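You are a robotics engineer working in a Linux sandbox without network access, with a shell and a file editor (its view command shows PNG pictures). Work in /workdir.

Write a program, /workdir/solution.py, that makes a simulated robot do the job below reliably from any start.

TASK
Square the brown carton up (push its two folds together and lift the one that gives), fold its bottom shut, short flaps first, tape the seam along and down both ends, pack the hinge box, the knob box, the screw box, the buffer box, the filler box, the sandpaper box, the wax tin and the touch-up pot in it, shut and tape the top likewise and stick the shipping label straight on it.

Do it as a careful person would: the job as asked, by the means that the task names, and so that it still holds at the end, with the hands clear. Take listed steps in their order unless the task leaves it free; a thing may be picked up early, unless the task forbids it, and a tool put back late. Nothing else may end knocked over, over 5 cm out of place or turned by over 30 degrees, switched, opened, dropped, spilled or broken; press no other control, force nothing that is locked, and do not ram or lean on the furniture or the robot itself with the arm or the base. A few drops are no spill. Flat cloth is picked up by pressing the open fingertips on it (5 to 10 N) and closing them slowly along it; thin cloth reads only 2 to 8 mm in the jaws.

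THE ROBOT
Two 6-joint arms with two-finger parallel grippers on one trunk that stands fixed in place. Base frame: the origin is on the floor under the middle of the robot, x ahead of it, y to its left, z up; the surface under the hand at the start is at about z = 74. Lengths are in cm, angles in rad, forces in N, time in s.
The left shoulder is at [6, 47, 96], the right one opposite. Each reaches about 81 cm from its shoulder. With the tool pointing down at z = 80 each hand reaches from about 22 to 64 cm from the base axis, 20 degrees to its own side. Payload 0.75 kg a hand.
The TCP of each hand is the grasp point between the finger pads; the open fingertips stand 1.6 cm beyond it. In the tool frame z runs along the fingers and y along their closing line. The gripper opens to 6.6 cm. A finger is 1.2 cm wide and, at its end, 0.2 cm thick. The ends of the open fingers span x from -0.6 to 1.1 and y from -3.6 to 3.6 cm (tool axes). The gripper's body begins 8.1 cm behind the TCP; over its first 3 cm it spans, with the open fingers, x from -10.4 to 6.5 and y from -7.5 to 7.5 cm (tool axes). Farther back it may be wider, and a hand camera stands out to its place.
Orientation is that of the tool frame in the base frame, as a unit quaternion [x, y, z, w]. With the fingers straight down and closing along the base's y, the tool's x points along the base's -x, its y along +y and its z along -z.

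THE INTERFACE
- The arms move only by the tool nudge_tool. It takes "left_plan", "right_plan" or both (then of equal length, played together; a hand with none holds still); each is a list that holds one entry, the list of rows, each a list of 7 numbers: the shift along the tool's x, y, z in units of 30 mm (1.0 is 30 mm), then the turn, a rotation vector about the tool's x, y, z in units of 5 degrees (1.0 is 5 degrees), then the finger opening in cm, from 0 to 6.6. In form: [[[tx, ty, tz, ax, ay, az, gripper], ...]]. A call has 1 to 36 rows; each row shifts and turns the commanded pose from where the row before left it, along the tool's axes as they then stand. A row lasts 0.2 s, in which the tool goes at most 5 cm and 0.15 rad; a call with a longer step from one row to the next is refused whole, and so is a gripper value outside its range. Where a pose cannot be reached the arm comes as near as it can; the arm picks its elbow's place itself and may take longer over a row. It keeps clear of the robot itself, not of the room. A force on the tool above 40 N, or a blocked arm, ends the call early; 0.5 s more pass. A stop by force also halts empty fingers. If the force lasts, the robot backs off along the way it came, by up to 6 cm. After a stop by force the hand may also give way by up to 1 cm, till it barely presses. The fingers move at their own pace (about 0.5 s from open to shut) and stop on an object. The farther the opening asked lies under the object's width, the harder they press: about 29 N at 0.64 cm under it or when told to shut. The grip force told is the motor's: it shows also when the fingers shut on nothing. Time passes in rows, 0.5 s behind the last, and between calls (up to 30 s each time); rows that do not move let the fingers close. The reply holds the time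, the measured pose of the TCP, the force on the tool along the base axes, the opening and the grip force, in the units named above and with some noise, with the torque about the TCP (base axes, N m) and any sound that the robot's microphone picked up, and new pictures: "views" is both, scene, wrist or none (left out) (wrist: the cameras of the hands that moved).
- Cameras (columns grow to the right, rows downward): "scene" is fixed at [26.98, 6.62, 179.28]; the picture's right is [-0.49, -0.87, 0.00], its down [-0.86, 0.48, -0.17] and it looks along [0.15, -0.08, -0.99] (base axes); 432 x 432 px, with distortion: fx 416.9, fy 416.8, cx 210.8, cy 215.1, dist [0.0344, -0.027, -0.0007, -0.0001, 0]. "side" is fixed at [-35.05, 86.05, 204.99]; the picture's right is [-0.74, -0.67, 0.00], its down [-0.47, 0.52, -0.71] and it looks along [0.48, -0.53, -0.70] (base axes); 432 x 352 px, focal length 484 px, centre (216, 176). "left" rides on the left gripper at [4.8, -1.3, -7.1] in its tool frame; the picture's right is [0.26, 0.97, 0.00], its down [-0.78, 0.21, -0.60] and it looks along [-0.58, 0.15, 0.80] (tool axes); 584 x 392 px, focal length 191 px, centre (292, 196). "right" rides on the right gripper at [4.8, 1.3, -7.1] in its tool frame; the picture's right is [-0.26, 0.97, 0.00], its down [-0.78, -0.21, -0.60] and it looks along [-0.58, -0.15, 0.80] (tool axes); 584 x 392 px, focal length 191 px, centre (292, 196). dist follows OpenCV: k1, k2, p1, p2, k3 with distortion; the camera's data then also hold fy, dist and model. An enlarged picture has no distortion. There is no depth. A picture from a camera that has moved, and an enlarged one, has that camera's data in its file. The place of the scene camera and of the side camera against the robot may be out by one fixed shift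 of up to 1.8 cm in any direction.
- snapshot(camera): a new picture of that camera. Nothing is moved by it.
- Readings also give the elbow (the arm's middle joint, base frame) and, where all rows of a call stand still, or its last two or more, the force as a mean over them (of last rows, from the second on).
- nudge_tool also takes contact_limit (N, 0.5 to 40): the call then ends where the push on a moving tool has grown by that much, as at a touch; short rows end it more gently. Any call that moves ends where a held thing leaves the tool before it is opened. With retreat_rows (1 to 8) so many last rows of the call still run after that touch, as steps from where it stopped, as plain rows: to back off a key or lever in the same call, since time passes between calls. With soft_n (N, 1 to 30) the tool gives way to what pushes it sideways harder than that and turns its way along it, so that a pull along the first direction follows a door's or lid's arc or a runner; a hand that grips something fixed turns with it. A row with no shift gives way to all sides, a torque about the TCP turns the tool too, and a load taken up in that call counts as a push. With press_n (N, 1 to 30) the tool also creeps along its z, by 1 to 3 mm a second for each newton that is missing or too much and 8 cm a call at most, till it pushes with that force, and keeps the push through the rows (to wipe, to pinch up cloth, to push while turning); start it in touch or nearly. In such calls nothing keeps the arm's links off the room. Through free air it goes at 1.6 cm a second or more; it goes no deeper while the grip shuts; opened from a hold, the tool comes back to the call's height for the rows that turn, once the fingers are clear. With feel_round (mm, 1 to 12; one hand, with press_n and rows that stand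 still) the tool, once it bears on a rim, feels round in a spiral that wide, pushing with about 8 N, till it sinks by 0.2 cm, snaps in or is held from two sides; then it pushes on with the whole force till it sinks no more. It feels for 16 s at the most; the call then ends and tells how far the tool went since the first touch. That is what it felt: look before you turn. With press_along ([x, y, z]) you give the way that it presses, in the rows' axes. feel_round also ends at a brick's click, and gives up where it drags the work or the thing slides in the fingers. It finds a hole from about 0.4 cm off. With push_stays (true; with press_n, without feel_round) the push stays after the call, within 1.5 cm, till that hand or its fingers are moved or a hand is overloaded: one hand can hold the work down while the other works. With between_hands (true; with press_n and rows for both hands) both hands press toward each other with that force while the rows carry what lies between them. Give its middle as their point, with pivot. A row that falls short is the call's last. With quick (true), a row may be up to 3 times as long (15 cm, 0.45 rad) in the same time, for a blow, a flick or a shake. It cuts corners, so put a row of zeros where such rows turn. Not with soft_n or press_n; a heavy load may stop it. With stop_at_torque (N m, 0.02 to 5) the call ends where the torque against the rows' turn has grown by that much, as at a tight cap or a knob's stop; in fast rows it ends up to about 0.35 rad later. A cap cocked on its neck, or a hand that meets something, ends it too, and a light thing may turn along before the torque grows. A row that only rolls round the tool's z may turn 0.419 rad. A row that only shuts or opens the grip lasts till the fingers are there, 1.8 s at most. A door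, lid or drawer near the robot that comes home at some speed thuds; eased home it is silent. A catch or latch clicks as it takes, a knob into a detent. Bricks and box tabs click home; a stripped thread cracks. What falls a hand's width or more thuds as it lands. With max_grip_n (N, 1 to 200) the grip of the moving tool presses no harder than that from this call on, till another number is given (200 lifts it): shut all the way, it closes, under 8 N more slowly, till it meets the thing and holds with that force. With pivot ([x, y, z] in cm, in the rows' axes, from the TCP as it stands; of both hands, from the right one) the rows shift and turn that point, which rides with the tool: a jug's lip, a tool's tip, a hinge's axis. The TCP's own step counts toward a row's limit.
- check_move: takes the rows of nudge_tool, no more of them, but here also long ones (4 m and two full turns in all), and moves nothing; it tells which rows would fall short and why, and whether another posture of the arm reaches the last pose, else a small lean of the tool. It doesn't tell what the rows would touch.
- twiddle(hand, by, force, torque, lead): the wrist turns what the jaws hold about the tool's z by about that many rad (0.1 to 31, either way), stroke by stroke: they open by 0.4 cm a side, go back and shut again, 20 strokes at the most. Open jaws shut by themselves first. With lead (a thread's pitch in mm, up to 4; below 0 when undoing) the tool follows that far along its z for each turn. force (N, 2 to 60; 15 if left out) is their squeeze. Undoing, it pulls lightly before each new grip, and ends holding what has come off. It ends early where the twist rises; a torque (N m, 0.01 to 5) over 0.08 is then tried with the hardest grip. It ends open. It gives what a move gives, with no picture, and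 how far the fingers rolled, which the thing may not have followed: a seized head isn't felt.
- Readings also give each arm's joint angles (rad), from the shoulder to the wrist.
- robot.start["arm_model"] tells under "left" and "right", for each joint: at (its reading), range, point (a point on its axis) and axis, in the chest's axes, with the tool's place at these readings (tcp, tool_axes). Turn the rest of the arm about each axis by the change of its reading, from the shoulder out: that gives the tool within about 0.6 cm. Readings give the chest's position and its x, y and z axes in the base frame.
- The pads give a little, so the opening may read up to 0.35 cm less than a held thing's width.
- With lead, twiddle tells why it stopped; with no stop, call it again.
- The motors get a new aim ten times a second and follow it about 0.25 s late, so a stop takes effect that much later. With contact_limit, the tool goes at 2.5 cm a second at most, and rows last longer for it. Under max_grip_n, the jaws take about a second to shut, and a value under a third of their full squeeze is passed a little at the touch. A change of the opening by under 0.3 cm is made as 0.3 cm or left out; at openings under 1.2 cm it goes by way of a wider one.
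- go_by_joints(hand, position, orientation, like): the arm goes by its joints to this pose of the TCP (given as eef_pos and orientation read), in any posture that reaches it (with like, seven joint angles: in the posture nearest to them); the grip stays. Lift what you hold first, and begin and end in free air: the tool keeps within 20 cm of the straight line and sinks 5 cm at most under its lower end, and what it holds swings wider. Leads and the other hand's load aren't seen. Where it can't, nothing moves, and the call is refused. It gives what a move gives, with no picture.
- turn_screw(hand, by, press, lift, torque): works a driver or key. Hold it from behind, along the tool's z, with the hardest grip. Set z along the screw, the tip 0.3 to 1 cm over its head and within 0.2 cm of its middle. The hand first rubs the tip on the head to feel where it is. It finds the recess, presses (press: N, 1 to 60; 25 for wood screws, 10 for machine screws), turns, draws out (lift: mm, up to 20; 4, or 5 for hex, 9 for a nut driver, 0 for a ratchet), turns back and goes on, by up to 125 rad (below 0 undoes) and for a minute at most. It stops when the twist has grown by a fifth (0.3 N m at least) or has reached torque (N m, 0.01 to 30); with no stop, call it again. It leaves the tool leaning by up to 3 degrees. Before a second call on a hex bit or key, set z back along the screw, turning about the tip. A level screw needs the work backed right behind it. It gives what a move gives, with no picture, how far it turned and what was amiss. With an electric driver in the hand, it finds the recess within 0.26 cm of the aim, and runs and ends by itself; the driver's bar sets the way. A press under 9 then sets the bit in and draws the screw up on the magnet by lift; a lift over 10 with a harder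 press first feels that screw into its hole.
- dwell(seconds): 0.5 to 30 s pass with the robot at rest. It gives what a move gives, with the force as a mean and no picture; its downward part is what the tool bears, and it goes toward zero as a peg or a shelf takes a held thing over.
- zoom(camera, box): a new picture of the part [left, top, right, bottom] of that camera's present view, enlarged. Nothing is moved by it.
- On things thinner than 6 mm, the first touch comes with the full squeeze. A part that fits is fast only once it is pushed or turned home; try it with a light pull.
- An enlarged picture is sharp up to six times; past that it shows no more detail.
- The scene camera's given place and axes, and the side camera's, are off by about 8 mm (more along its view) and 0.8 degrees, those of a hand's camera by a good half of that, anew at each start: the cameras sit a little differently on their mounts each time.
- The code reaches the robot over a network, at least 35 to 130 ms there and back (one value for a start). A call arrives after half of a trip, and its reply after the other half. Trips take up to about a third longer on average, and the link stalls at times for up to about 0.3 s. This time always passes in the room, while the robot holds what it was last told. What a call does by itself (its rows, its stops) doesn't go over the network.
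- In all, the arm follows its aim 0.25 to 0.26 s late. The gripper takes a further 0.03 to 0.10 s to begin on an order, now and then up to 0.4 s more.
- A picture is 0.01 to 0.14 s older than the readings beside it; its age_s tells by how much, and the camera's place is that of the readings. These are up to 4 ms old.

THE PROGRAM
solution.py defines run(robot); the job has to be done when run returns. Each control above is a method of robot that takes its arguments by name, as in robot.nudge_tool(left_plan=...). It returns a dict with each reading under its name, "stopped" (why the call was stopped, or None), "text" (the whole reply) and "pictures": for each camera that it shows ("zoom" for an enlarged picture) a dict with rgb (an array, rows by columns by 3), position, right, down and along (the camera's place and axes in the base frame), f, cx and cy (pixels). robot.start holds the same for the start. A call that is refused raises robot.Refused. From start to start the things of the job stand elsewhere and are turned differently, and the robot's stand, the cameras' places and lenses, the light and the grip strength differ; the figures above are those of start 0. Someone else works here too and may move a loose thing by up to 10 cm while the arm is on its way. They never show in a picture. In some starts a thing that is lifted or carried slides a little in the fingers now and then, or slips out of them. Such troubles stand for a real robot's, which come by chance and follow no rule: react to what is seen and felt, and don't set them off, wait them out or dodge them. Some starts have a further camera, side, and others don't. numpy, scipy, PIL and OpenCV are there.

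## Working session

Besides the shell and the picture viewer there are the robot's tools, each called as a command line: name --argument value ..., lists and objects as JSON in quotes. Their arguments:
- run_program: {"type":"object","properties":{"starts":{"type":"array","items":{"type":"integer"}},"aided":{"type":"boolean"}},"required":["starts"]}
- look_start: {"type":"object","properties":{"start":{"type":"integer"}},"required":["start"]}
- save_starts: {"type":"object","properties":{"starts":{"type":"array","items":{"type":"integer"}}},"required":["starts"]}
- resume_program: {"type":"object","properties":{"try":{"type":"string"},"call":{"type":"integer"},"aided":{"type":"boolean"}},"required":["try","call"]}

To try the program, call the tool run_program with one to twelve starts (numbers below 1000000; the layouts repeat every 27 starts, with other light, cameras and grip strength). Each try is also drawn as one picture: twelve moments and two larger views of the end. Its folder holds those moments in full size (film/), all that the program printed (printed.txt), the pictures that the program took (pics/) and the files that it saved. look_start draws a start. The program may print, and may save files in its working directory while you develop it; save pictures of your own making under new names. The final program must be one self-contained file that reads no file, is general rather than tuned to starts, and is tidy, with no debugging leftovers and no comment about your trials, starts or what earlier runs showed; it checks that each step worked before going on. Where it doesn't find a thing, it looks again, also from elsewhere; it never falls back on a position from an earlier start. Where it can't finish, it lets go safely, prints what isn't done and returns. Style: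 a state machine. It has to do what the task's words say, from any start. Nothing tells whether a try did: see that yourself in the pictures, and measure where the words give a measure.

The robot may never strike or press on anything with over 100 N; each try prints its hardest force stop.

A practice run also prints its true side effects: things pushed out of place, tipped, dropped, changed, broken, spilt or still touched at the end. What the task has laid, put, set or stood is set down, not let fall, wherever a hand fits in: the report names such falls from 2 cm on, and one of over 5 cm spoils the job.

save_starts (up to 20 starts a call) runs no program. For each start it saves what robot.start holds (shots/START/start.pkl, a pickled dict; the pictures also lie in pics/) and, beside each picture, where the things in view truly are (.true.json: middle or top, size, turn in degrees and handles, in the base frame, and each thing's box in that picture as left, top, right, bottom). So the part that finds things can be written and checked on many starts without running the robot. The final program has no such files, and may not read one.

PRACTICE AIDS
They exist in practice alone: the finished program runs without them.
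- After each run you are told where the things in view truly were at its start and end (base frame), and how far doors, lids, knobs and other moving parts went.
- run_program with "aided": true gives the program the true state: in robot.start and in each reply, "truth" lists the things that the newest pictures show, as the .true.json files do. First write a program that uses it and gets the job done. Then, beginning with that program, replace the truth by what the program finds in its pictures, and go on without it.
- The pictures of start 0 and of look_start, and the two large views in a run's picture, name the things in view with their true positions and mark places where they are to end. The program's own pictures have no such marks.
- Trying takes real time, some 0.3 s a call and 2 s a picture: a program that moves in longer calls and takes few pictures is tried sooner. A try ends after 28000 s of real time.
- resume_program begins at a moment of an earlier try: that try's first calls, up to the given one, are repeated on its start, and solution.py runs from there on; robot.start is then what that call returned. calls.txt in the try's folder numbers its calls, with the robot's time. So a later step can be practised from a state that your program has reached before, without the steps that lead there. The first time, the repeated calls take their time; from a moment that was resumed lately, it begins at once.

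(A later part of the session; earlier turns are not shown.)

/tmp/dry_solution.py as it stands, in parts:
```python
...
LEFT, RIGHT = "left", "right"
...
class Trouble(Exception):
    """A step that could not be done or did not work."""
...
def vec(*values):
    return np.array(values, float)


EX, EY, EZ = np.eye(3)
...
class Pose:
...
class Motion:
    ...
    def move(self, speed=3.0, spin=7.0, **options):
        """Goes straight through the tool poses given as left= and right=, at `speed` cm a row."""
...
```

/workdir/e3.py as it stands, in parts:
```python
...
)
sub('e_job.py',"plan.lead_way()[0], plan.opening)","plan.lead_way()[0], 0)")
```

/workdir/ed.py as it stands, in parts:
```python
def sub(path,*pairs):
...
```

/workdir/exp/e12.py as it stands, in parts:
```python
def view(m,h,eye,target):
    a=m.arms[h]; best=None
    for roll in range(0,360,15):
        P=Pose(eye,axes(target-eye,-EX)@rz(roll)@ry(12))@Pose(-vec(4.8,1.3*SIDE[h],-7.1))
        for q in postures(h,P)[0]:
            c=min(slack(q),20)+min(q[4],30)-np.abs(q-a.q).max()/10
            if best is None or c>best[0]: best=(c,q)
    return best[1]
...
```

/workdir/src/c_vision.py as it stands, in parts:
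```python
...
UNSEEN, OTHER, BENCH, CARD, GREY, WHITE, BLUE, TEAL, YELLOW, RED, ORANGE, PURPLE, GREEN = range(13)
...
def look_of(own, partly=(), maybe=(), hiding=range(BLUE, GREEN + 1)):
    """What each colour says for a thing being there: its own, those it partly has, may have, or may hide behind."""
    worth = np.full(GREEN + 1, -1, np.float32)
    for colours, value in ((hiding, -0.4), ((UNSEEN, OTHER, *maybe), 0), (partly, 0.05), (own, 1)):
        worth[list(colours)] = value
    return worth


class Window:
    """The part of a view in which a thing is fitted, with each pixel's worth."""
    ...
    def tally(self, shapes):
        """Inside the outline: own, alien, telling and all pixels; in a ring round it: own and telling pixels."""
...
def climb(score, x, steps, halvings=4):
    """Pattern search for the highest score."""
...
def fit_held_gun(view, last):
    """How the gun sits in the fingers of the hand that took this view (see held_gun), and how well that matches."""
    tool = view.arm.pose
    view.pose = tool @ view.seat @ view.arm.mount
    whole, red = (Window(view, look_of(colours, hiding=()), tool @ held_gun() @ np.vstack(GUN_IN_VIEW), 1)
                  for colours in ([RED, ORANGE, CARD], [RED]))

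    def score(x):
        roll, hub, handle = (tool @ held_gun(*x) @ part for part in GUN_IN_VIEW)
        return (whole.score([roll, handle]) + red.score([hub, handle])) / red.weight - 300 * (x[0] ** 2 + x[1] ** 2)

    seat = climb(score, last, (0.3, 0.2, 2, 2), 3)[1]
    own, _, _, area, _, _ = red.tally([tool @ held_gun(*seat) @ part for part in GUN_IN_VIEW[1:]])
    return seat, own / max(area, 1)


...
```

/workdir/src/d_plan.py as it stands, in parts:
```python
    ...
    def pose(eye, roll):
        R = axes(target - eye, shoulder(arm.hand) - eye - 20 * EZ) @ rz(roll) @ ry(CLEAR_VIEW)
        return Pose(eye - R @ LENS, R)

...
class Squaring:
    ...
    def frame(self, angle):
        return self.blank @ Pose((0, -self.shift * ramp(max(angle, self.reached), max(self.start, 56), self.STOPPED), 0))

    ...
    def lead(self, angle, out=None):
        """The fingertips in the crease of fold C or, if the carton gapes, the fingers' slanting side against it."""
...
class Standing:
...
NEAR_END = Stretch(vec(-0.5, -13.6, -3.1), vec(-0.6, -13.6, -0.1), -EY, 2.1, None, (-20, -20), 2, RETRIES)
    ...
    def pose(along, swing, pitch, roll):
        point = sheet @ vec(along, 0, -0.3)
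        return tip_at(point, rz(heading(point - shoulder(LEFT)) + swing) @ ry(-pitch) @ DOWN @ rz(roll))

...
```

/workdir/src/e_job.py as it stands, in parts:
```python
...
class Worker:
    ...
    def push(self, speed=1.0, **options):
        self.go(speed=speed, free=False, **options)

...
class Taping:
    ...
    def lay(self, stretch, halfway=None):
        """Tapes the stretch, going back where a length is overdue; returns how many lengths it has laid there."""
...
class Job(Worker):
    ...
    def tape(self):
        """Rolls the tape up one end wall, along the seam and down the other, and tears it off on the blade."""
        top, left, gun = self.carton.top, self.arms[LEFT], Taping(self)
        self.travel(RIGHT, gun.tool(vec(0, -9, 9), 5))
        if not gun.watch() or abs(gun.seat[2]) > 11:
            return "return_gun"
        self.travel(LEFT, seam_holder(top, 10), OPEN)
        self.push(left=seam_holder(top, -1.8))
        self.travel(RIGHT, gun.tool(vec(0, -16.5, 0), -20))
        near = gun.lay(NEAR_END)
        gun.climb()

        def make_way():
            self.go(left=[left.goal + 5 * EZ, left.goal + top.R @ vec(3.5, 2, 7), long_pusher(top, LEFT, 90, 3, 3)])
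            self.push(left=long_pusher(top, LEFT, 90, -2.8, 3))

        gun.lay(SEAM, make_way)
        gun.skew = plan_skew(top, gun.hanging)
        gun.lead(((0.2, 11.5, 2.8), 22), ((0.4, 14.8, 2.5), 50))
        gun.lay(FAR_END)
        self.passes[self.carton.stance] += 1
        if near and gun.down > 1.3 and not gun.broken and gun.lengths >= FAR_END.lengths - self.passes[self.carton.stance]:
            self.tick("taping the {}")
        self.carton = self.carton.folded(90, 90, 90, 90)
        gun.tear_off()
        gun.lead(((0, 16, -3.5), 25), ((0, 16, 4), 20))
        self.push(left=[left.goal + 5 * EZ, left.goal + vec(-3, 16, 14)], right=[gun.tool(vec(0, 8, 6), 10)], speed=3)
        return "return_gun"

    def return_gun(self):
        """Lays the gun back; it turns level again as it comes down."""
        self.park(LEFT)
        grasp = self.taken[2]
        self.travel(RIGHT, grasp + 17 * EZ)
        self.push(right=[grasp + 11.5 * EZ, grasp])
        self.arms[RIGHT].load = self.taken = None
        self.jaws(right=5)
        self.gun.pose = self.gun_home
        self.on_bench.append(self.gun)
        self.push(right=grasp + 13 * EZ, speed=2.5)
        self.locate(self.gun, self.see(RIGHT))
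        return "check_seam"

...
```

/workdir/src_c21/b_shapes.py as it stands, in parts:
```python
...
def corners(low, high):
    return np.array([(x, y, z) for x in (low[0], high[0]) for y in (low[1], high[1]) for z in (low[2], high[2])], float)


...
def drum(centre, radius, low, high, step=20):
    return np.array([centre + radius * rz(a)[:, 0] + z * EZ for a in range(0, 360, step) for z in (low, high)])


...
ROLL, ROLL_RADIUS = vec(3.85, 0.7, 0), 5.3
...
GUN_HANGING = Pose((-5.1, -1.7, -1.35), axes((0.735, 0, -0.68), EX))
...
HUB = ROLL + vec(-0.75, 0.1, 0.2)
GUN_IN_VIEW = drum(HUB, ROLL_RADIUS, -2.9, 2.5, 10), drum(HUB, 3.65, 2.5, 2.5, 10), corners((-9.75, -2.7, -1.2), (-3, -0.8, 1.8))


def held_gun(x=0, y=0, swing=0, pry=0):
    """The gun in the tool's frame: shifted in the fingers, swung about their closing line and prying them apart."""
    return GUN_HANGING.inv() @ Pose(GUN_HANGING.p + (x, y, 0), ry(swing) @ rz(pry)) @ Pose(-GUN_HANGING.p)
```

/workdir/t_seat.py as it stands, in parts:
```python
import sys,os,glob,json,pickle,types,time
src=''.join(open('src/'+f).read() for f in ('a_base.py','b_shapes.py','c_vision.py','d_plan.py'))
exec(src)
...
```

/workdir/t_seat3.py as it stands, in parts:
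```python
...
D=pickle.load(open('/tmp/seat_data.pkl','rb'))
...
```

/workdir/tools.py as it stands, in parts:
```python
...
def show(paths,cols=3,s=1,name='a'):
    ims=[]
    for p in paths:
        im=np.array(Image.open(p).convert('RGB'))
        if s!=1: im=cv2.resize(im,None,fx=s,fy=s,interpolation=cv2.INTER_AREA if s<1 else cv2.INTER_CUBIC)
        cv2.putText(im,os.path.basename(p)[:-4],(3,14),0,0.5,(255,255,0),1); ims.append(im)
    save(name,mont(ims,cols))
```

```bash
cd /workdir; grep -n "NEAR_END\|^SEAM\|^FAR_END\|^Stretch" -A3 src/d_plan.py | head -40; grep -n "def gun_at" -A12 src/d_plan.py; grep -n "def plan_gun_grip" -A25 src/d_plan.py; ./sm.sh 098 2>/dev/null | head -5; grep -n "STATE fetch_gun" -A60 runs/098_start340/log.txt | cut -c1-220 | head -90
```

```text
347:Stretch = namedtuple("Stretch", "first last normal depth give leans lengths retries")
348-RETRIES = ((0, 0.4), (0.9, 0.4), (-0.9, 0.4))
349:NEAR_END = Stretch(vec(-0.5, -13.6, -3.1), vec(-0.6, -13.6, -0.1), -EY, 2.1, None, (-20, -20), 2, RETRIES)
350:SEAM = Stretch(vec(-0.35, -12, 1.4), vec(0.1, 10.8, 1.4), EZ, 0.9, 0.2, (-12, -12, -5, 16), 14, RETRIES)
351:FAR_END = Stretch(vec(0.4, 13.6, 0.3), vec(0.4, 13.6, -3.7), EY, 1.9, 1.05, (66, 66), 16, RETRIES[:1])
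352-
353-
354-def gun_at(top, point, lean, skew=0):
354:def gun_at(top, point, lean, skew=0):
355-    """The gun with its roller at this point of the carton's top frame, its handle leaning toward +y.
356-    At the far end it is skewed toward the arm."""
357-    R = ry(-skew * ramp(lean, 16, 45)) @ rx(-lean) @ np.c_[-EZ, -EY, -EX]
358-    return top @ Pose(point - R @ ROLLER, R)
359-
360-
361-def plan_skew(top, hanging):
362-    def merit(skew):
363-        q = postures(RIGHT, gun_at(top, FAR_END.first + EY, FAR_END.leans[0], skew) @ hanging)[0][0]
364-        return min((q[2] - 36) / 3, slack(q)) - skew / 10
365-
366-    return max(range(0, 15, 2), key=merit)
369:def plan_gun_grip(gun, home, obstacles):
370-    """The tool's pose in the gun's frame for taking it where it lies and laying it back at `home`."""
371-    def grip(twist, pitch):
372-        return Pose(GUN_GRIP.p, ry(-pitch) @ rz(twist) @ GUN_GRIP.R)
373-
374-    def merit(twist, pitch):
375-        way = [grip(twist, pitch) + up for up in (vec(0, 0, 0), 5 * EZ, vec(-4, 0, 14))]
376-        reach = min(rate(RIGHT, [place @ pose for pose in way], 5, obstacles) for place in (gun, home))
377-        return reach - abs(twist) / 20 - abs(pitch) / 30
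378-
379-    return grip(*best_of(product((0, -6, 6, -12, 12), (0, -8, 8)), merit)[1])
380-
381-
382-# ---------------------------------------------------------------- turning over
383-
384-def squeezers(bottom, out, aslant=0.0, steep=0.0):
385-    """Both hands on the end walls; `bottom` lies in the taped bottom, z toward the top."""
386-    poses = {}
387-    for hand, swing, pitch in ((LEFT, 41 * aslant, 25 * steep - 12 * aslant), (RIGHT, 24 * aslant, 22 * steep)):
388-        side, lean = SIDE[hand], rx(-SIDE[hand] * pitch) @ rz(swing)
389-        up = EZ * 2.5 * (1 if pitch >= 0 else -1)
390-        tip = vec(0, -side * (LONG + out + 0.5 * abs(sind(swing))), 6.4) + up - lean @ up
391-        poses[hand] = bottom @ tip_at(tip, lean @ axes((0, side, 0), EX))
392-    return poses
393-
394-
== 098_start327  clear OPEN stand FOLD TAPE fetch_gun tape R assess fetch_gun tape R assess fetch_gun tape R assess fetch_gun tape R assess fetch_gun tape R assess give_up | done 1009 t 1500 | wall 85 
TROUBLE tape 364 the tape does not stick [2806, 2278]
  NOTE 505 tape:2280 right hand out of reach, approached as far as the arm can: row 8 (row 8: the arm is stretched; short by 0.9 c
TROUBLE tape 505 right hand out of reach, approached as far as the arm can: row 8 (row 8: the arm is stretched; short by 0.9 cm an
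TROUBLE tape 644 the tape does not stick [2806, 2278]
138:STATE fetch_gun 119 t 252
139-  PLAN plan_gun_grip off 12 0.0s
140-120 258 fetch_gun:2244 r [41.1 -38.2 87.8] e[0. 0.4 0. ] F[-6 -1 -2] g5.0
141-  SEE tape gun True m0.95 moved 0.4 err [0.1 0.3] 2
142-122 259 fetch_gun:2249 r [41.1 -37.9 80.8] e[-0.2 0.3 0. ] F[2 0 3] g5.0
143-123 260 settle:388 r [41.1 -38.2 80.4] e[-0.2 0.1 -0.3] F[-4 -1 2] g5.0
144-124 261 settle:388 r [40.9 -38.4 80.5] e[-0.4 -0.1 -0.2] F[-1 0 -6] g5.0
145-125 262 settle:388 r [41.2 -38.3 80.7] e[-0.1 -0. -0. ] F[-1 0 -3] g5.0
146-126 264 fetch_gun:2251 r [41.7 -38. 75. ] e[0.4 0.2 0.3] F[1 0 3] g5.0
147-127 267 fetch_gun:2252 r [41.7 -38.1 74.8] e[0.4 0.2 0.1] F[-1 0 4] g2.4
148-128 271 fetch_gun:2258 r [37.5 -39.1 92.5] e[0.1 -0. -0.3] F[-1 0 -10] g2.2 G12
149-129 272 fetch_gun:2259 r [37.5 -39.1 92.7] e[0.2 -0. -0.1] F[-1 0 -9] g2.2 G33
150-STATE tape 129 t 272
151-130 278 tape:2265 r [46.7 -13.7 119.7] e[-0. -0. -0.5] F[-8 -5 -10] g2.2 G32 T[-0.21 0.29 -0.02]
152-  GUN m0.63 [-1.35 0.1 21.25 -1. ]
153-STATE return_gun 131 t 278
154-132 281 park:1657 l [28. 32.9 110. ] e[-0. -0.1 -0. ] F[6 -3 4] g6.6
155-133 286 return_gun:2295 r [41.3 -38.6 92.2] e[0.2 -0.1 0.4] F[3 2 10] g2.2 G32
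156-134 291 return_gun:2296 r [42. -38.2 77.1] e[0. 0. 0.] F[0 1 4] g2.2 G32 stopped in row 18 (right hand): the force on the tool passed its limit at 41 N (the readings are from after the stop); the commanded pose is no
157-  NOTE 134 return_gun:2296 stopped in row 18 (right hand): the force on the tool passed its limit at 41 N (the readings are from after the stop); the commanded pose is now the measured one
158-TROUBLE return_gun 134 stopped in row 18 (right hand): the force on the tool passed its limit at 41 N (the readings are from after the stop); the commanded pose is now the measured one [2296, 1622]
159-STATE recover 135 t 291
160-136 292 unhand:2514 l [27.9 33.1 109.9] e[0. -0. 0.1] F[-1 1 0] g6.6
161-137 294 draw_back:1672 r [41.8 -38.2 82.5] e[-0.2 -0.1 -0.6] F[-1 0 -8] g2.2 G32
162-138 295 draw_back:1672 r [41.4 -38.5 88.7] e[-0.3 -0.2 -0.7] F[-1 -1 -9] g2.2 G32
163-139 297 draw_back:1672 r [41.3 -38.6 95. ] e[-0.1 -0.1 -0.7] F[0 -1 -9] g2.2 G32
164-140 298 return_gun:2295 r [40.8 -38.5 91.3] e[-0.3 0.1 -0.5] F[2 1 -1] g2.2 G32
165-141 302 return_gun:2296 r [42.2 -38.3 76.9] e[0. 0. 0.] F[0 1 3] g2.2 G31 stopped in row 18 (right hand): the force on the tool passed its limit at 40 N (the readings are from after the stop); the commanded pose is n
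166-  NOTE 141 return_gun:2296 stopped in row 18 (right hand): the force on the tool passed its limit at 40 N (the readings are from after the stop); the commanded pose is now the measured one
167-TROUBLE recover 141 stopped in row 18 (right hand): the force on the tool passed its limit at 40 N (the readings are from after the stop); the commanded pose is now the measured one [2530, 2521]
168-STATE recover 142 t 302
169-143 304 unhand:2514 l [27.8 33.1 109.9] e[0. 0. 0.] F[0 1 0] g6.6
170-144 305 draw_back:1672 r [41.8 -38.3 82.3] e[-0.3 0. -0.6] F[-2 0 -9] g2.2 G32
171-145 307 draw_back:1672 r [41.6 -38.4 88.7] e[-0.1 -0. -0.6] F[-2 -1 -9] g2.2 G32
172-146 308 draw_back:1672 r [41.4 -38.4 95.1] e[-0.1 -0.1 -0.6] F[0 1 -8] g2.2 G32
173-147 310 return_gun:2295 r [40.9 -38.5 91.1] e[-0.2 0.1 -0.6] F[2 1 -2] g2.2 G32
174-148 314 return_gun:2296 r [42. -38.2 76.9] e[0. 0. 0.] F[1 1 3] g2.2 G32 stopped in row 18 (right hand): the force on the tool passed its limit at 41 N (the readings are from after the stop); the commanded pose is no
175-  NOTE 148 return_gun:2296 stopped in row 18 (right hand): the force on the tool passed its limit at 41 N (the readings are from after the stop); the commanded pose is now the measured one
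176-TROUBLE recover 148 stopped in row 18 (right hand): the force on the tool passed its limit at 41 N (the readings are from after the stop); the commanded pose is now the measured one [2530, 2521]
177-STATE recover 149 t 314
178-150 316 unhand:2514 l [27.9 33.1 109.9] e[0. 0. 0.] F[0 1 0] g6.6
179-151 317 draw_back:1672 r [41.9 -38.2 82.4] e[-0.1 -0. -0.5] F[-2 -1 -9] g2.2 G32
180-152 319 draw_back:1672 r [41.6 -38.3 88.7] e[-0.2 -0. -0.7] F[-1 0 -10] g2.2 G32
181-153 320 draw_back:1672 r [41.5 -38.3 95.1] e[0. -0. -0.6] F[-1 0 -9] g2.2 G32
182-154 321 return_gun:2295 r [40.9 -38.5 91.4] e[-0.2 0. -0.4] F[2 0 0] g2.2 G32
183-155 326 return_gun:2296 r [42.1 -38.3 76.9] e[0. 0. 0.] F[0 1 3] g2.2 G32 stopped in row 18 (right hand): the force on the tool passed its limit at 41 N (the readings are from after the stop); the commanded pose is n
184-  NOTE 155 return_gun:2296 stopped in row 18 (right hand): the force on the tool passed its limit at 41 N (the readings are from after the stop); the commanded pose is now the measured one
185-TROUBLE recover 155 stopped in row 18 (right hand): the force on the tool passed its limit at 41 N (the readings are from after the stop); the commanded pose is now the measured one [2530, 2521]
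186-STATE recover 156 t 326
187-157 327 unhand:2514 l [27.9 33.1 109.9] e[0. 0. 0.] F[0 0 1] g6.6
188-158 329 draw_back:1672 r [41.9 -38.2 82.3] e[-0.2 0.1 -0.6] F[-1 0 -8] g2.2 G32
189-159 330 draw_back:1672 r [41.7 -38.2 87.6] e[-0.2 0. -0.6] F[-1 -1 -9] g2.2 G31
190-160 332 draw_back:1672 r [41.4 -38. 93.9] e[-0.2 0.2 -0.7] F[0 -1 -9] g2.2 G32
191-161 333 return_gun:2295 r [40.8 -38.5 91.2] e[-0.2 0.1 -0.6] F[2 0 -1] g2.2 G32
192-162 337 return_gun:2296 r [42. -38.2 76.7] e[0. 0. 0.] F[1 1 3] g2.2 G32 stopped in row 18 (right hand): the force on the tool passed its limit at 41 N (the readings are from after the stop); the commanded pose is no
193-  NOTE 162 return_gun:2296 stopped in row 18 (right hand): the force on the tool passed its limit at 41 N (the readings are from after the stop); the commanded pose is now the measured one
194-TROUBLE recover 162 stopped in row 18 (right hand): the force on the tool passed its limit at 41 N (the readings are from after the stop); the commanded pose is now the measured one [2530, 2521]
195-STATE recover 163 t 337
196-164 339 unhand:2514 l [27.9 33.1 109.9] e[0. 0. 0.] F[0 0 1] g6.6
197-165 340 draw_back:1672 r [41.7 -38.3 82.1] e[-0.3 -0. -0.6] F[-1 0 -8] g2.2 G32
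198-166 342 draw_back:1672 r [41.8 -38.3 87.5] e[0.1 0. -0.6] F[-1 -1 -8] g2.2 G31
```

```bash
cd /workdir; cat > t_seat4.py <<'E'
from t_seat3 import *
np.set_printoptions(precision=2)
K=list(D)
with mp.Pool(2) as P: E=P.map(one,[(k,(150,300,2,-9.75,-3,1)) for k in K])
for name,sel in (('N0',lambda r:r['k']=='N' and r['cm']==0),('N',lambda r:r['k']=='N' and r['cm']>0),('S0',lambda r:r['k']=='S' and r['cm']<3),('S6',lambda r:r['k']=='S' and 3<r['cm']<15),('S23',lambda r:r['k']=='S' and r['cm']>20),('F',lambda r:r['k']=='F')):
    for part,ks in (('good',K[8:]),('bad',K[:8])):
        new=np.array([e[:3] for k in ks for (r,_,_),e in zip(D[k],E[K.index(k)]) if sel(r) and abs(e[0])<4]); old=np.array([r['true']-r['est'] for k in ks for r,_,_ in D[k] if sel(r)])
        print(name,part,len(new),'old',old.mean(0),old.std(0),'new',new.mean(0),new.std(0))
E
OMP_NUM_THREADS=1 python3 t_seat4.py; ls runs/098_start340/pics | sed -n 1,200p | tr '\n' ' '; ls runs/098_start340/film
```

```text
000_left.json 000_left.png 000_right.json 000_right.png 000_scene.json 000_scene.png 000_side.json 000_side.png 001_left.json 001_left.png 001_right.json 001_right.png 002_left.json 002_left.png 002_right.json 002_right.png 004_left.json 004_left.png 004_right.json 004_right.png 005_left.json 005_left.png 005_right.json 005_right.png 006_left.json 006_left.png 006_right.json 006_right.png 008_left.json 008_left.png 008_right.json 008_right.png 009_left.json 009_left.png 009_right.json 009_right.png 011_left.json 011_left.png 011_right.json 011_right.png 015_left.json 015_left.png 026_left.json 026_left.png 030_left.json 030_left.png 041_left.json 041_left.png 048_right.json 048_right.png 053_left.json 053_left.png 054_right.json 054_right.png 080_left.json 080_left.png 083_left.json 083_left.png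 085_right.json 085_right.png 087_right.json 087_right.png 103_left.json 103_left.png 106_left.json 106_left.png 108_right.json 108_right.png 110_right.json 110_right.png 125_left.json 125_left.png 127_left.json 127_left.png 130_right.json 130_right.png 132_right.json 132_right.png 142_left.json 142_left.png 144_left.json 144_left.png 146_right.json 146_right.png 148_right.json 148_right.png 151_right.json 151_right.png 162_right.json 162_right.png 167_scene.json 167_scene.png 174_scene.json 174_scene.png 181_scene.json 181_scene.png 188_scene.json 188_scene.png 195_scene.json 195_scene.png 202_scene.json 202_scene.png 209_scene.json 209_scene.png 216_scene.json 216_scene.png 225_right.json 225_right.png 229_scene.json 229_scene.png 00_0s.png
01_33s.png
02_58s.png
03_87s.png
04_113s.png
05_145s.png
06_171s.png
07_216s.png
08_272s.png
09_314s.png
10_360s.png
11_392s.pngTraceback (most recent call last):
  File "/workdir/t_seat4.py", line 1, in <module>
    from t_seat3 import *
  File "/workdir/t_seat3.py", line 3, in <module>
    D=pickle.load(open('/tmp/seat_data.pkl','rb'))
AttributeError: Can't get attribute 'View' on <module '__main__' from '/workdir/t_seat4.py'>
```

```bash
cd /workdir; sed -i '1i from t_seat import *' t_seat4.py; OMP_NUM_THREADS=1 python3 t_seat4.py; python3 -c "
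from tools import *
d='runs/098_start340/'
show([d+'pics/151_right.png',d+'pics/162_right.png',d+'film/08_272s.png',d+'film/09_314s.png'],2,1.0,'a')"
```

```text
N0 good 26 old [ 0.41 -1.   -0.32] [0.38 0.54 0.39] new [ 0.1  -0.68  0.07] [0.39 0.54 0.2 ]
N0 bad 17 old [ 1.53 -1.07 -1.46] [0.81 0.7  0.81] new [ 0.4  -0.22 -0.29] [0.42 0.39 0.51]
N good 37 old [ 0.45 -0.79 -0.4 ] [0.31 0.67 0.36] new [ 0.06 -0.44  0.07] [0.33 0.64 0.3 ]
N bad 19 old [ 1.45 -0.77 -1.43] [0.93 0.64 0.68] new [ 0.49 -0.1  -0.51] [0.71 0.42 0.74]
S0 good 15 old [ 0.17 -0.74 -0.26] [0.25 0.7  0.33] new [-0.16 -0.39  0.17] [0.29 0.54 0.23]
S0 bad 8 old [ 1.47 -1.   -1.89] [0.94 0.67 0.86] new [ 0.28 -0.04 -0.43] [0.68 0.49 0.48]
S6 good 28 old [ 0.1  -0.64 -0.11] [0.25 0.74 0.36] new [-0.15 -0.38  0.15] [0.24 0.62 0.2 ]
S6 bad 14 old [ 1.04 -1.49 -1.67] [1.18 1.46 1.13] new [-0.08 -0.5  -0.66] [0.61 1.05 0.75]
S23 good 13 old [-0.18 -0.74  0.03] [0.31 0.86 0.21] new [-0.51 -0.18  0.22] [0.28 0.67 0.12]
S23 bad 5 old [-0.42 -1.09 -0.6 ] [0.62 0.99 0.62] new [-1.04 -0.01 -0.07] [0.44 0.51 0.39]
F good 27 old [-0.69 -0.17  0.09] [0.48 0.56 0.17] new [-0.84 -0.02 -0.02] [0.41 0.59 0.18]
F bad 6 old [-1.96 -0.42 -0.12] [1.29 0.96 0.61] new [-1.55  0.06  0.04] [0.33 0.71 0.12]
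```

View /workdir/v/a.png

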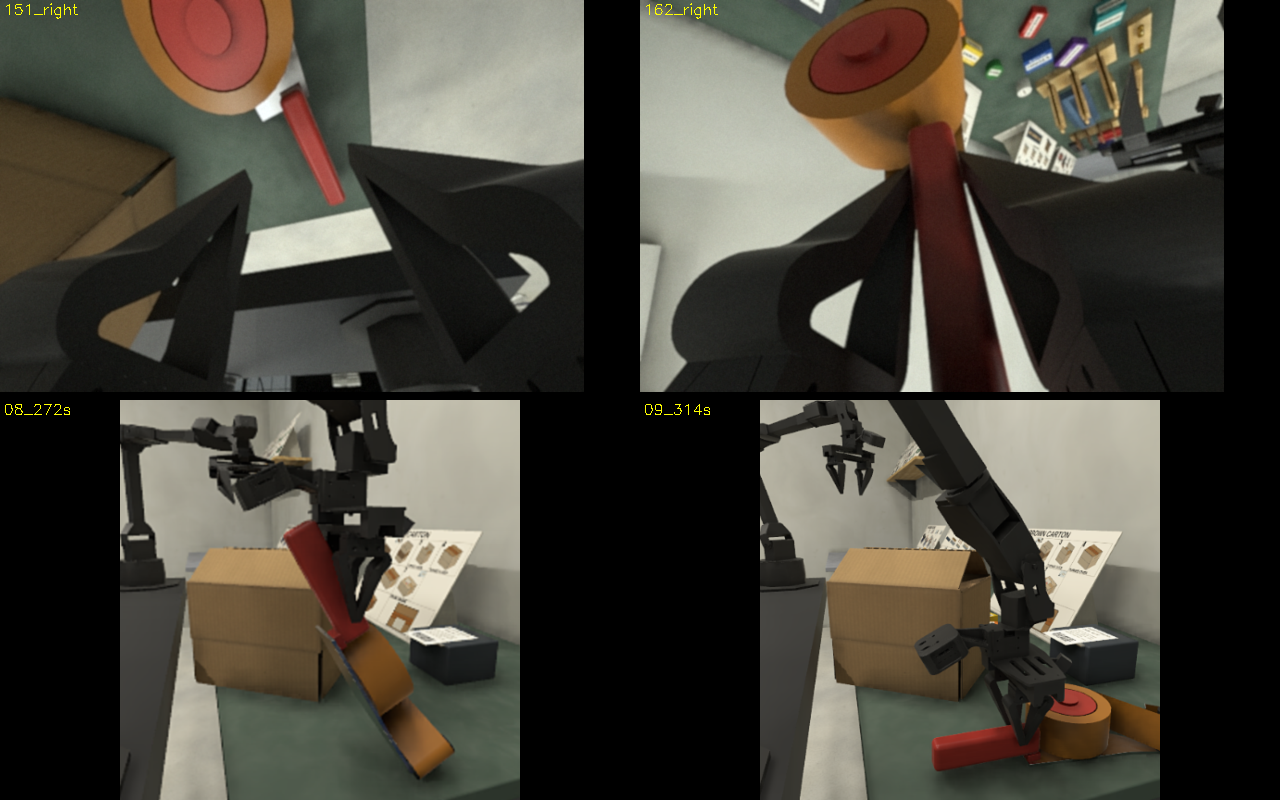

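```bash
cd /workdir; cp -r src src_c22; cat > e1.py <<'E'
from ed import *
sub('b_shapes.py','''GUN_IN_VIEW = drum(HUB, ROLL_RADIUS, -2.9, 2.5, 10), drum(HUB, 3.65, 2.5, 2.5, 10), corners((-9.75, -2.7, -1.2), (-3, -0.8, 1.8))
''','''ROLL_IN_VIEW, HUB_IN_VIEW = drum(HUB, ROLL_RADIUS, -2.9, 2.5, 10), drum(HUB, 3.65, 2.5, 2.5, 10)
''','''@ Pose(-GUN_HANGING.p)
''','''@ Pose(-GUN_HANGING.p)


def gun_in_view(seat):
    """Roll, hub and as much of the handle as the hand's camera sees, in the tool's frame."""
    handle = corners((-9.75 - seat[0], -2.7, -1.2), (-3, -0.8, 1.8))
    return [held_gun(*seat) @ part for part in (ROLL_IN_VIEW, HUB_IN_VIEW, handle)]
''')
sub('c_vision.py','''    tool = view.arm.pose
    view.pose = tool @ view.seat @ view.arm.mount
    whole, red = (Window(view, look_of(colours, hiding=()), tool @ held_gun() @ np.vstack(GUN_IN_VIEW), 1)
                  for colours in ([RED, ORANGE, CARD], [RED]))

    def score(x):
        roll, hub, handle = (tool @ held_gun(*x) @ part for part in GUN_IN_VIEW)
        return (whole.score([roll, handle]) + red.score([hub, handle])) / red.weight - 300 * (x[0] ** 2 + x[1] ** 2)

    seat = climb(score, last, (0.3, 0.2, 2, 2), 3)[1]
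    own, _, _, area, _, _ = red.tally([tool @ held_gun(*seat) @ part for part in GUN_IN_VIEW[1:]])
    return seat, own / max(area, 1)
''','''    view.pose = view.seat @ view.arm.mount
    extent, swing_per_cm = np.vstack(gun_in_view((0, 0, 0)) + gun_in_view((3, 0, 6))), vec(0, 0, 2, 0)
    whole, red = (Window(view, look_of(colours, hiding=()), extent, 1) for colours in ([RED, ORANGE, CARD], [RED]))

    def score(x):
        roll, hub, handle = gun_in_view(x + x[0] * swing_per_cm)
        return (whole.score([roll, handle]) + red.score([hub, handle])) / red.weight - 150 * x[0] ** 2 - 300 * x[1] ** 2

    found = climb(score, last - last[0] * swing_per_cm, (0.5, 0.2, 2, 2), 3)[1]
    seat = found + found[0] * swing_per_cm
    own, _, _, area, _, _ = red.tally(gun_in_view(seat)[1:])
    return seat, own / max(area, 1)
''')
sub('d_plan.py','vec(-0.5, -13.6, -3.1), vec(-0.6, -13.6, -0.1)','vec(-0.1, -13.9, -3.5), vec(-0.2, -13.9, -0.5)',
 'vec(-0.35, -12, 1.4), vec(0.1, 10.8, 1.4)','vec(0, -12.3, 1.1), vec(0.4, 10.4, 1.15)',
 'vec(0.4, 13.6, 0.3), vec(0.4, 13.6, -3.7)','vec(0.6, 13.5, 0.4), vec(0.6, 13.5, -3.6)')
sub('e_job.py','''        near = gun.lay(NEAR_END)
''','''        if not gun.lay(NEAR_END):
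            gun.lead(((0, -16.5, 0), -20))
            raise Trouble("the tape does not stick to the end wall")
''','if near and gun.down','if gun.down','''        self.push(right=[grasp + 11.5 * EZ, grasp])
''','''        stopped = self.motion.move(right=[grasp + 11.5 * EZ, grasp], speed=1, free=False)
        if stopped and self.arms[RIGHT].pose.p[2] > grasp.p[2] + 4:
            raise Trouble(stopped)
''')
E
python3 e1.py; grep -n "GUN_IN_VIEW" src/*.py dry.py; grep -n "^STATE\|TROUBLE\|CARTON\|NOTE\|PLAN" runs/098_start332/log.txt | cut -c1-200 | head -70; echo; grep -n "STATE take_label" -A22 runs/098_start335/log.txt | cut -c1-220 | head -40
```

```text
1:STATE survey 0 t 0
21:STATE clear 8 t 20
22:  PLAN plan_squaring 2.69 slide [-9. 4.5] shift 12 x 0 stop (27, 40, 0) lead (20, 0) 8.1s
23:  PLAN pick_options hinge box [33. 13.] 29 2.0s
24:  PLAN plan_setting_aside hinge box 5.94 ('left', -18, 0, 0) [33. 13.] -> [40.5 31.5] 2.6s
25:  PLAN pick_options knob box [32. 23.] 17 1.6s
26:  PLAN plan_setting_aside knob box 6.53 ('left', -18, 0, 0) [32. 23.] -> [40.5 31.5] 2.1s
39:  PLAN pick_options hinge box [33. 13.] 29 0.5s
40:  PLAN plan_setting_aside hinge box 5.58 ('left', 0, 0, 0) [33. 13.] -> [28.5 30. ] 0.7s
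61:STATE clear 39 t 85
62:  PLAN plan_squaring 3.81 slide [0. 0.] shift 9 x 0 stop (27, 40, 0) lead (20, 0) 2.9s
63:STATE open_up 39 t 85
64:  PLAN plan_squaring 3.81 slide [0. 0.] shift 9 x 0 stop (27, 40, 0) lead (20, 0) 1.6s
89:STATE assess 62 t 135
94:  CARTON assess lying 4 m0.76 [37.6 -7.5 4.4] err [0.5 -0.5 -1.9] yaw -1 tilt 8 wall [25.4]/21 flaps [0.9, 0.1, 0.8, 0.1] / [0. 0. 0. 0.] 0.3s
95:STATE square 70 t 144
96:  PLAN plan_squaring 3.62 slide [0. 0.] shift 18 x 0 stop (27, 40, 0) lead (-25, 0) 1.3s
97:  PLAN pick_options screw box [48. 18.] 15 1.6s
98:  PLAN plan_setting_aside screw box 3.76 ('left', 6, 180, -17) [48. 18.] -> [55.5 16.5] 1.7s
99:  PLAN pick_options buffer box [42. 22.] 13 0.9s
100:  PLAN plan_setting_aside buffer box 5.00 ('left', 6, 180, 0) [42. 22.] -> [55.5 15. ] 0.9s
116:  PLAN pick_options screw box [48. 18.] 15 1.6s
117:  PLAN plan_setting_aside screw box 2.90 ('left', 6, 180, -17) [48. 18.] -> [63. 43.5] 1.8s
151:STATE assess 114 t 229
156:  CARTON assess lying 4 m0.94 [34.1 -24.4 -25.6] err [0.2 -0.8 -0.2] yaw -1 tilt 0 wall [5.2]/7 flaps [None, 0.5, -0.0, None] / [0. 0. 0. 0.] 0.2s
157:STATE clear 122 t 239
158:  PLAN plan_squaring 2.32 slide [-3. 6.5] shift 6 x 2 stop (27, 40, 0) lead (27, 0) 2.4s
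164:STATE clear 127 t 255
165:  PLAN plan_squaring 3.06 slide [0. 0.] shift 9 x 2 stop (27, 27, 0) lead (27, 0) 2.5s
166:  PLAN pick_options sandpaper box [63. 7.] 2 0.4s
167:  PLAN plan_setting_aside sandpaper box 0.87 ('left', 36, 180, 17) [63. 7.] -> [43.5 22.5] 0.4s
184:STATE open_up 144 t 289
185:  PLAN plan_squaring 3.28 slide [0. 0.] shift 9 x 2 stop (27, 27, 0) lead (27, 0) 1.3s
214:STATE assess 169 t 343
219:  CARTON assess lying 4 m0.88 [41.8 -0.9 -23.6] err [1. -0.8 -0.2] yaw -2 tilt 0 wall [29.4]/30 flaps [0.3, 0.3, None, 0.1] / [0. 0. 0. 0.] 0.3s
220:STATE square 177 t 352
221:  PLAN plan_squaring 2.18 slide [0. 0.] shift 24 x -2.5 stop (14, 36, 0) lead (-25, 0) 0.9s
222:  PLAN pick_options knob box [41. 32.] 17 0.9s
223:  PLAN plan_setting_aside knob box 5.51 ('left', -30, 0, 0) [41. 32.] -> [36. 31.5] 1.1s
224:  PLAN pick_options buffer box [56. 15.] 0 1.0s
225:  PLAN plan_setting_aside buffer box -inf None [56. 15.] -> None 1.0s
226:  PLAN pick_options sandpaper box [44. 22.] 0 1.7s
227:  PLAN plan_setting_aside sandpaper box -inf None [44. 22.] -> None 1.7s
228:  PLAN pick_options wax tin [59. 24.] 13 0.5s
229:  PLAN plan_setting_aside wax tin 5.62 ('left', -18, 225, 0) [59. 24.] -> [63. 25.5] 0.6s
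230:  PLAN pick_options touch-up pot [50. 28.] 16 0.7s
231:  PLAN plan_setting_aside touch-up pot 3.81 ('left', -24, 210, 0) [50. 28.] -> [64.5 28.5] 0.7s
238:  PLAN pick_options knob box [41. 32.] 17 1.0s
239:  PLAN plan_setting_aside knob box 5.51 ('left', -30, 0, 0) [41. 32.] -> [36. 31.5] 1.3s
240:  PLAN pick_options buffer box [56. 15.] 0 1.1s
241:  PLAN plan_setting_aside buffer box -inf None [56. 15.] -> None 1.1s
242:  PLAN pick_options sandpaper box [44. 22.] 0 1.7s
243:  PLAN plan_setting_aside sandpaper box -inf None [44. 22.] -> None 1.7s
244:  PLAN pick_options touch-up pot [50. 28.] 16 0.7s
245:  PLAN plan_setting_aside touch-up pot -inf None [50. 28.] -> None 0.7s
261:  PLAN pick_options buffer box [56. 15.] 0 1.1s
262:  PLAN plan_setting_aside buffer box -inf None [56. 15.] -> None 1.1s
263:  PLAN pick_options sandpaper box [44. 22.] 0 1.8s
264:  PLAN plan_setting_aside sandpaper box -inf None [44. 22.] -> None 1.9s
265:  PLAN pick_options touch-up pot [52. 31.] 15 0.7s
266:  PLAN plan_setting_aside touch-up pot 4.65 ('left', -30, 210, 0) [52. 31.] -> [43.5 33. ] 0.8s
281:  PLAN pick_options buffer box [56. 15.] 0 1.3s
282:  PLAN plan_setting_aside buffer box -inf None [56. 15.] -> None 1.3s
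283:  PLAN pick_options sandpaper box [44. 22.] 0 1.9s
284:  PLAN plan_setting_aside sandpaper box -inf None [44. 22.] -> None 1.9s
285:  PLAN pick_options buffer box [49. 16.] 0 1.6s
286:  PLAN pick_options buffer box [49. 14.] 0 1.4s
287:  PLAN pick_options buffer box [50. 11.] 0 1.5s
288:  PLAN pick_options buffer box [51. 10.] 0 1.3s
289:  PLAN plan_dragging buffer box -1.58 ('left', (1.1, 25)) tip [3.23 -2.1 0.9 ] pull [-6.71 4.35 0. ] z [0.12 -0.4 -0.91] y [0.96 0.29 0. ] 6.7s

813:STATE take_label 733 t 1359
814-734 1364 park:1657 l [28.1 32.9 110.3] e[0.1 -0.1 0.3] F[2 -1 -2] g6.6
815-735 1367 take_label:2423 r [58.7 -19.8 90.4] e[-0.2 0.4 0.1] F[-8 -2 0] g6.6
816-  SEE shipping label True m0.92 moved 0.0 err [0.2 0.4] 0
817-  PLAN plan_label -1.94 (0, 15, -1) 0.3s
818-  ROUTE right room -0.1 at 19/20 carton 0.0s
819-738 1376 take_label:2428 r [56.6 -10.9 89.4] e[0.1 0.7 1.9] F[-2 0 13] g2.5
820-739 1377 settle:388 r [56.5 -11.1 89.5] e[0.1 0.4 2. ] F[-6 -7 20] g2.5
821-740 1378 take_label:2429 r [56.7 -10.3 89.8] e[0. 0. 0.] F[6 9 2] g2.5 stopped in row 3 (right hand): the force on the tool passed its limit at 40 N (the readings are from after the stop); the commanded pose is now t
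822-  NOTE 740 take_label:2429 stopped in row 3 (right hand): the force on the tool passed its limit at 40 N (the readings are from after the stop); the commanded pose is now the measured one
823-TROUBLE take_label 740 stopped in row 3 (right hand): the force on the tool passed its limit at 40 N (the readings are from after the stop); the commanded pose is now the measured one [2429, 1619]
824-STATE recover 741 t 1378
825-742 1381 unhand:2514 l [28. 33. 110.6] e[0. -0. 0.1] F[-1 2 -2] g6.6 r [56.8 -10.2 89.8] e[0. 0. -0.] F[-1 1 0] g3.7
826-743 1382 draw_back:1672 r [56.5 -10.2 96.9] e[-0.3 0.1 1.1] F[0 -1 -4] g3.7
827-744 1388 park:1657 r [27.8 -33.3 110.5] e[-0.2 -0.3 0.5] F[6 3 4] g6.6
828-STATE assess 744 t 1388
829-745 1391 measure_carton:1744 l [28.8 0.2 107.8] e[0.1 -0.2 -0.1] F[-4 8 -4] g6.6
830-747 1393 measure_carton:1744 l [16.5 1.7 99. ] e[-0.2 -0.3 -0.2] F[0 -8 -1] g6.6
831-749 1395 measure_carton:1744 r [35.8 -19.7 108.8] e[-0.2 -0.3 0.3] F[-5 -4 -3] g6.6
832-751 1397 measure_carton:1744 r [34.3 -30.4 100.7] e[-0.5 -0.1 0.2] F[7 0 1] g6.6
833-  CARTON assess upright 4 m0.89 [37.2 -8.6 57.1] err [-0. 0. -0.] yaw 1 tilt 90 wall [89.3]/90 flaps [94.0, 110.3, 89.8, 90.6] / [85. 81. 86. 87.] 0.4s
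834:STATE take_label 752 t 1397
835-753 1402 park:1657 l [28.1 32.6 110.1] e[0.1 -0.4 0.1] F[0 -1 -4] g6.6
836-754 1404 take_label:2423 r [58.3 -19.4 90.9] e[-0.4 0.1 0.3] F[-7 -4 1] g6.6
837-  SEE shipping label True m0.97 moved 0.0 err [0.2 0.4] 0
838-  PLAN plan_label -1.92 (0, 15, -1) 0.3s
839-  ROUTE right room -0.1 at 17/18 carton 0.0s
840-756 1410 take_label:2428 r [56.1 -11.1 89.4] e[-0.3 0.5 1.9] F[-2 -1 15] g2.5
841-757 1410 settle:388 r [56.2 -11. 89.4] e[-0.2 0.6 1.9] F[-13 -11 27] g2.5
842-758 1412 take_label:2429 r [56.7 -10.3 89.7] e[0. 0. 0.] F[6 9 3] g2.5 stopped in row 3 (right hand): the force on the tool passed its limit at 40 N (the readings are from after the stop); the commanded pose is now t
843-  NOTE 758 take_label:2429 stopped in row 3 (right hand): the force on the tool passed its limit at 40 N (the readings are from after the stop); the commanded pose is now the measured one
844-TROUBLE take_label 758 stopped in row 3 (right hand): the force on the tool passed its limit at 40 N (the readings are from after the stop); the commanded pose is now the measured one [2429, 1619]
845-STATE recover 759 t 1412
846-760 1414 unhand:2514 l [28.1 32.7 110.4] e[-0. 0. -0.] F[-1 1 -3] g6.6 r [56.7 -10.3 89.7] e[0. 0. 0.] F[1 1 0] g3.7
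847-761 1416 draw_back:1672 r [56.3 -10.4 96.5] e[-0.3 -0.1 0.8] F[0 -2 -4] g3.7
848-762 1421 park:1657 r [27.8 -33.1 109.9] e[-0.2 -0.2 -0.1] F[5 3 4] g6.6
849-STATE assess 762 t 1421
850-763 1424 measure_carton:1744 l [28.8 -0. 108.1] e[-0. -0.4 0.1] F[-4 8 -3] g6.6
851-765 1427 measure_carton:1744 l [16.8 1.7 99.4] e[0. -0.2 -0. ] F[-2 -8 -1] g6.6
852-767 1429 measure_carton:1744 r [35.8 -19.3 109. ] e[-0.2 0.1 0.4] F[-5 -3 -4] g6.6
```

```bash
cd /workdir; grep -n "labelling\|^LABEL_OVER" src/d_plan.py; sed -n '/^def label_way/,$p' src/d_plan.py | head -90; grep -n "^def rate" -A22 src/d_plan.py; grep -n "^def best_of" -A14 src/d_plan.py; ls runs/098_start335/pics | tail -40 | grep png | tr '\n' ' '; ls runs/098_start335/film runs/098_start332/film | tr '\n' ' '
```

```text
547:LABEL_OVER = (15, 12, 1.2)
def label_way(sheet, swing, pitch):
    """Clear of the label's edge, pinching it, and lifting it off."""
    pinch, back = label_tool(sheet, swing, pitch), sheet.R @ rz(swing) @ -EX
    return [pinch + (3.5 + abs(swing) / 28) * back, pinch, pinch + back + 5 * EZ, pinch + 4 * back + 12 * EZ]


def label_place(top, facing):
    return top @ Pose((3.8, 0, 0.3), rz(90 * facing))


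def plan_label(label, top, obstacles, carton):
    """The merit, the swing and pitch at which the right hand takes the label, and the way it faces on the carton."""
    sheet = label + FEEDER_HIGH * EZ

    def merit(swing, pitch, facing):
        laying = [label_tool(label_place(top, facing), swing, *step) for step in (LABEL_OVER, *LABEL_WAY[::4], *LABEL_OFF)]
        return min(rate(RIGHT, label_way(sheet, swing, pitch), 2.5, obstacles + carton, 1, 1.0),
                   rate(RIGHT, laying, 0, obstacles, 1)) - abs(swing) / 80 - abs(pitch - 15) / 50

    return best_of(product(range(-50, 71, 10), (15, 21, 27), (-1, 1)), merit)


def plan_pinning(sheet, obstacles):
    """The merit and the pose in which the left fingertips hold down the far half of the label."""
    under = Block("carton", sheet + -6.8 * EZ, (LONG, 2 * WIDE, 5))

    def pose(along, swing, pitch, roll):
        point = sheet @ vec(along, 0, -0.3)
        return tip_at(point, rz(heading(point - shoulder(LEFT)) + swing) @ ry(-pitch) @ DOWN @ rz(roll))

    def merit(along, swing, pitch, roll):
        way = [pose(along, swing, pitch, roll) + up * EZ for up in (5, 0)]
        return rate(LEFT, way, 0, [*obstacles, under], enough=2.5) + rate(LEFT, way, 0, obstacles, enough=3.5) - pitch / 100

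    value, option = best_of(product((2.5, 3.6), range(-70, 51, 20), (15, 25, 35, 45), (0, -35, 35, -70, 70)), merit)
    return value, pose(*option)
45:def rate(hand, poses, opening=0, obstacles=(), posture=0, enough=1.5):
46-    """The merit of a row of tool poses, 2 at best and under 0 if the arm or the room hardly allow them."""
47-    path = [postures(hand, poses[0])[0][posture]]
48-    for pose in poses[1:]:
49-        path.append(inverse(hand, pose, path[-1]))
50-    least = min(map(ease, path))
51-    if least < -3:
52-        return 5 * least / 8 - 6
53-    room = min(clearance(arm_points(hand, q, opening), obstacles) for q in path) if obstacles else PLENTY
54-    merits = soft(least / 8), soft(room / enough)
55-    return sum(merits) if min(merits) > 0 else min(merits) + min(max(merits), 0)
56-
57-
58-def best_of(options, merit):
59-    """The highest merit among the options, and that option."""
60-    return max(((merit(*option), option) for option in options), key=lambda pair: pair[0])
61-
62-
63-def joint_line(*stops):
64-    path = []
65-    for a, b in zip(stops, stops[1:]):
66-        path += list(np.linspace(a, b, int(np.max(np.abs(b - a) / vec(4, 4, 5, 7, 7, 8))) + 2)[1:])
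67-    return path
58:def best_of(options, merit):
59-    """The highest merit among the options, and that option."""
60-    return max(((merit(*option), option) for option in options), key=lambda pair: pair[0])
61-
62-
63-def joint_line(*stops):
64-    path = []
65-    for a, b in zip(stops, stops[1:]):
66-        path += list(np.linspace(a, b, int(np.max(np.abs(b - a) / vec(4, 4, 5, 7, 7, 8))) + 2)[1:])
67-    return path
68-
69-
70-def raised(hand, q, height):
71-    """The posture with the wrist at least so high and the tool turned the same."""
72-    _, wrist, tool = chain(hand, q)
816_scene.png 821_left.png 823_left.png 825_right.png 827_right.png 830_right.png 834_scene.png 839_left.png 841_left.png 843_right.png 845_right.png 848_right.png 852_scene.png 857_left.png 859_left.png 861_right.png 863_right.png 866_right.png 870_scene.png 875_scene.png runs/098_start332/film: 00_0s.png 01_32s.png 02_53s.png 03_74s.png 04_104s.png 05_131s.png 06_180s.png 07_235s.png 08_300s.png 09_385s.png 10_507s.png 11_604s.png  runs/098_start335/film: 00_0s.png 01_55s.png 02_112s.png 03_178s.png 04_283s.png 05_450s.png 06_695s.png 07_906s.png 08_1081s.png 09_1264s.png 10_1446s.png 11_1523s.png 
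```

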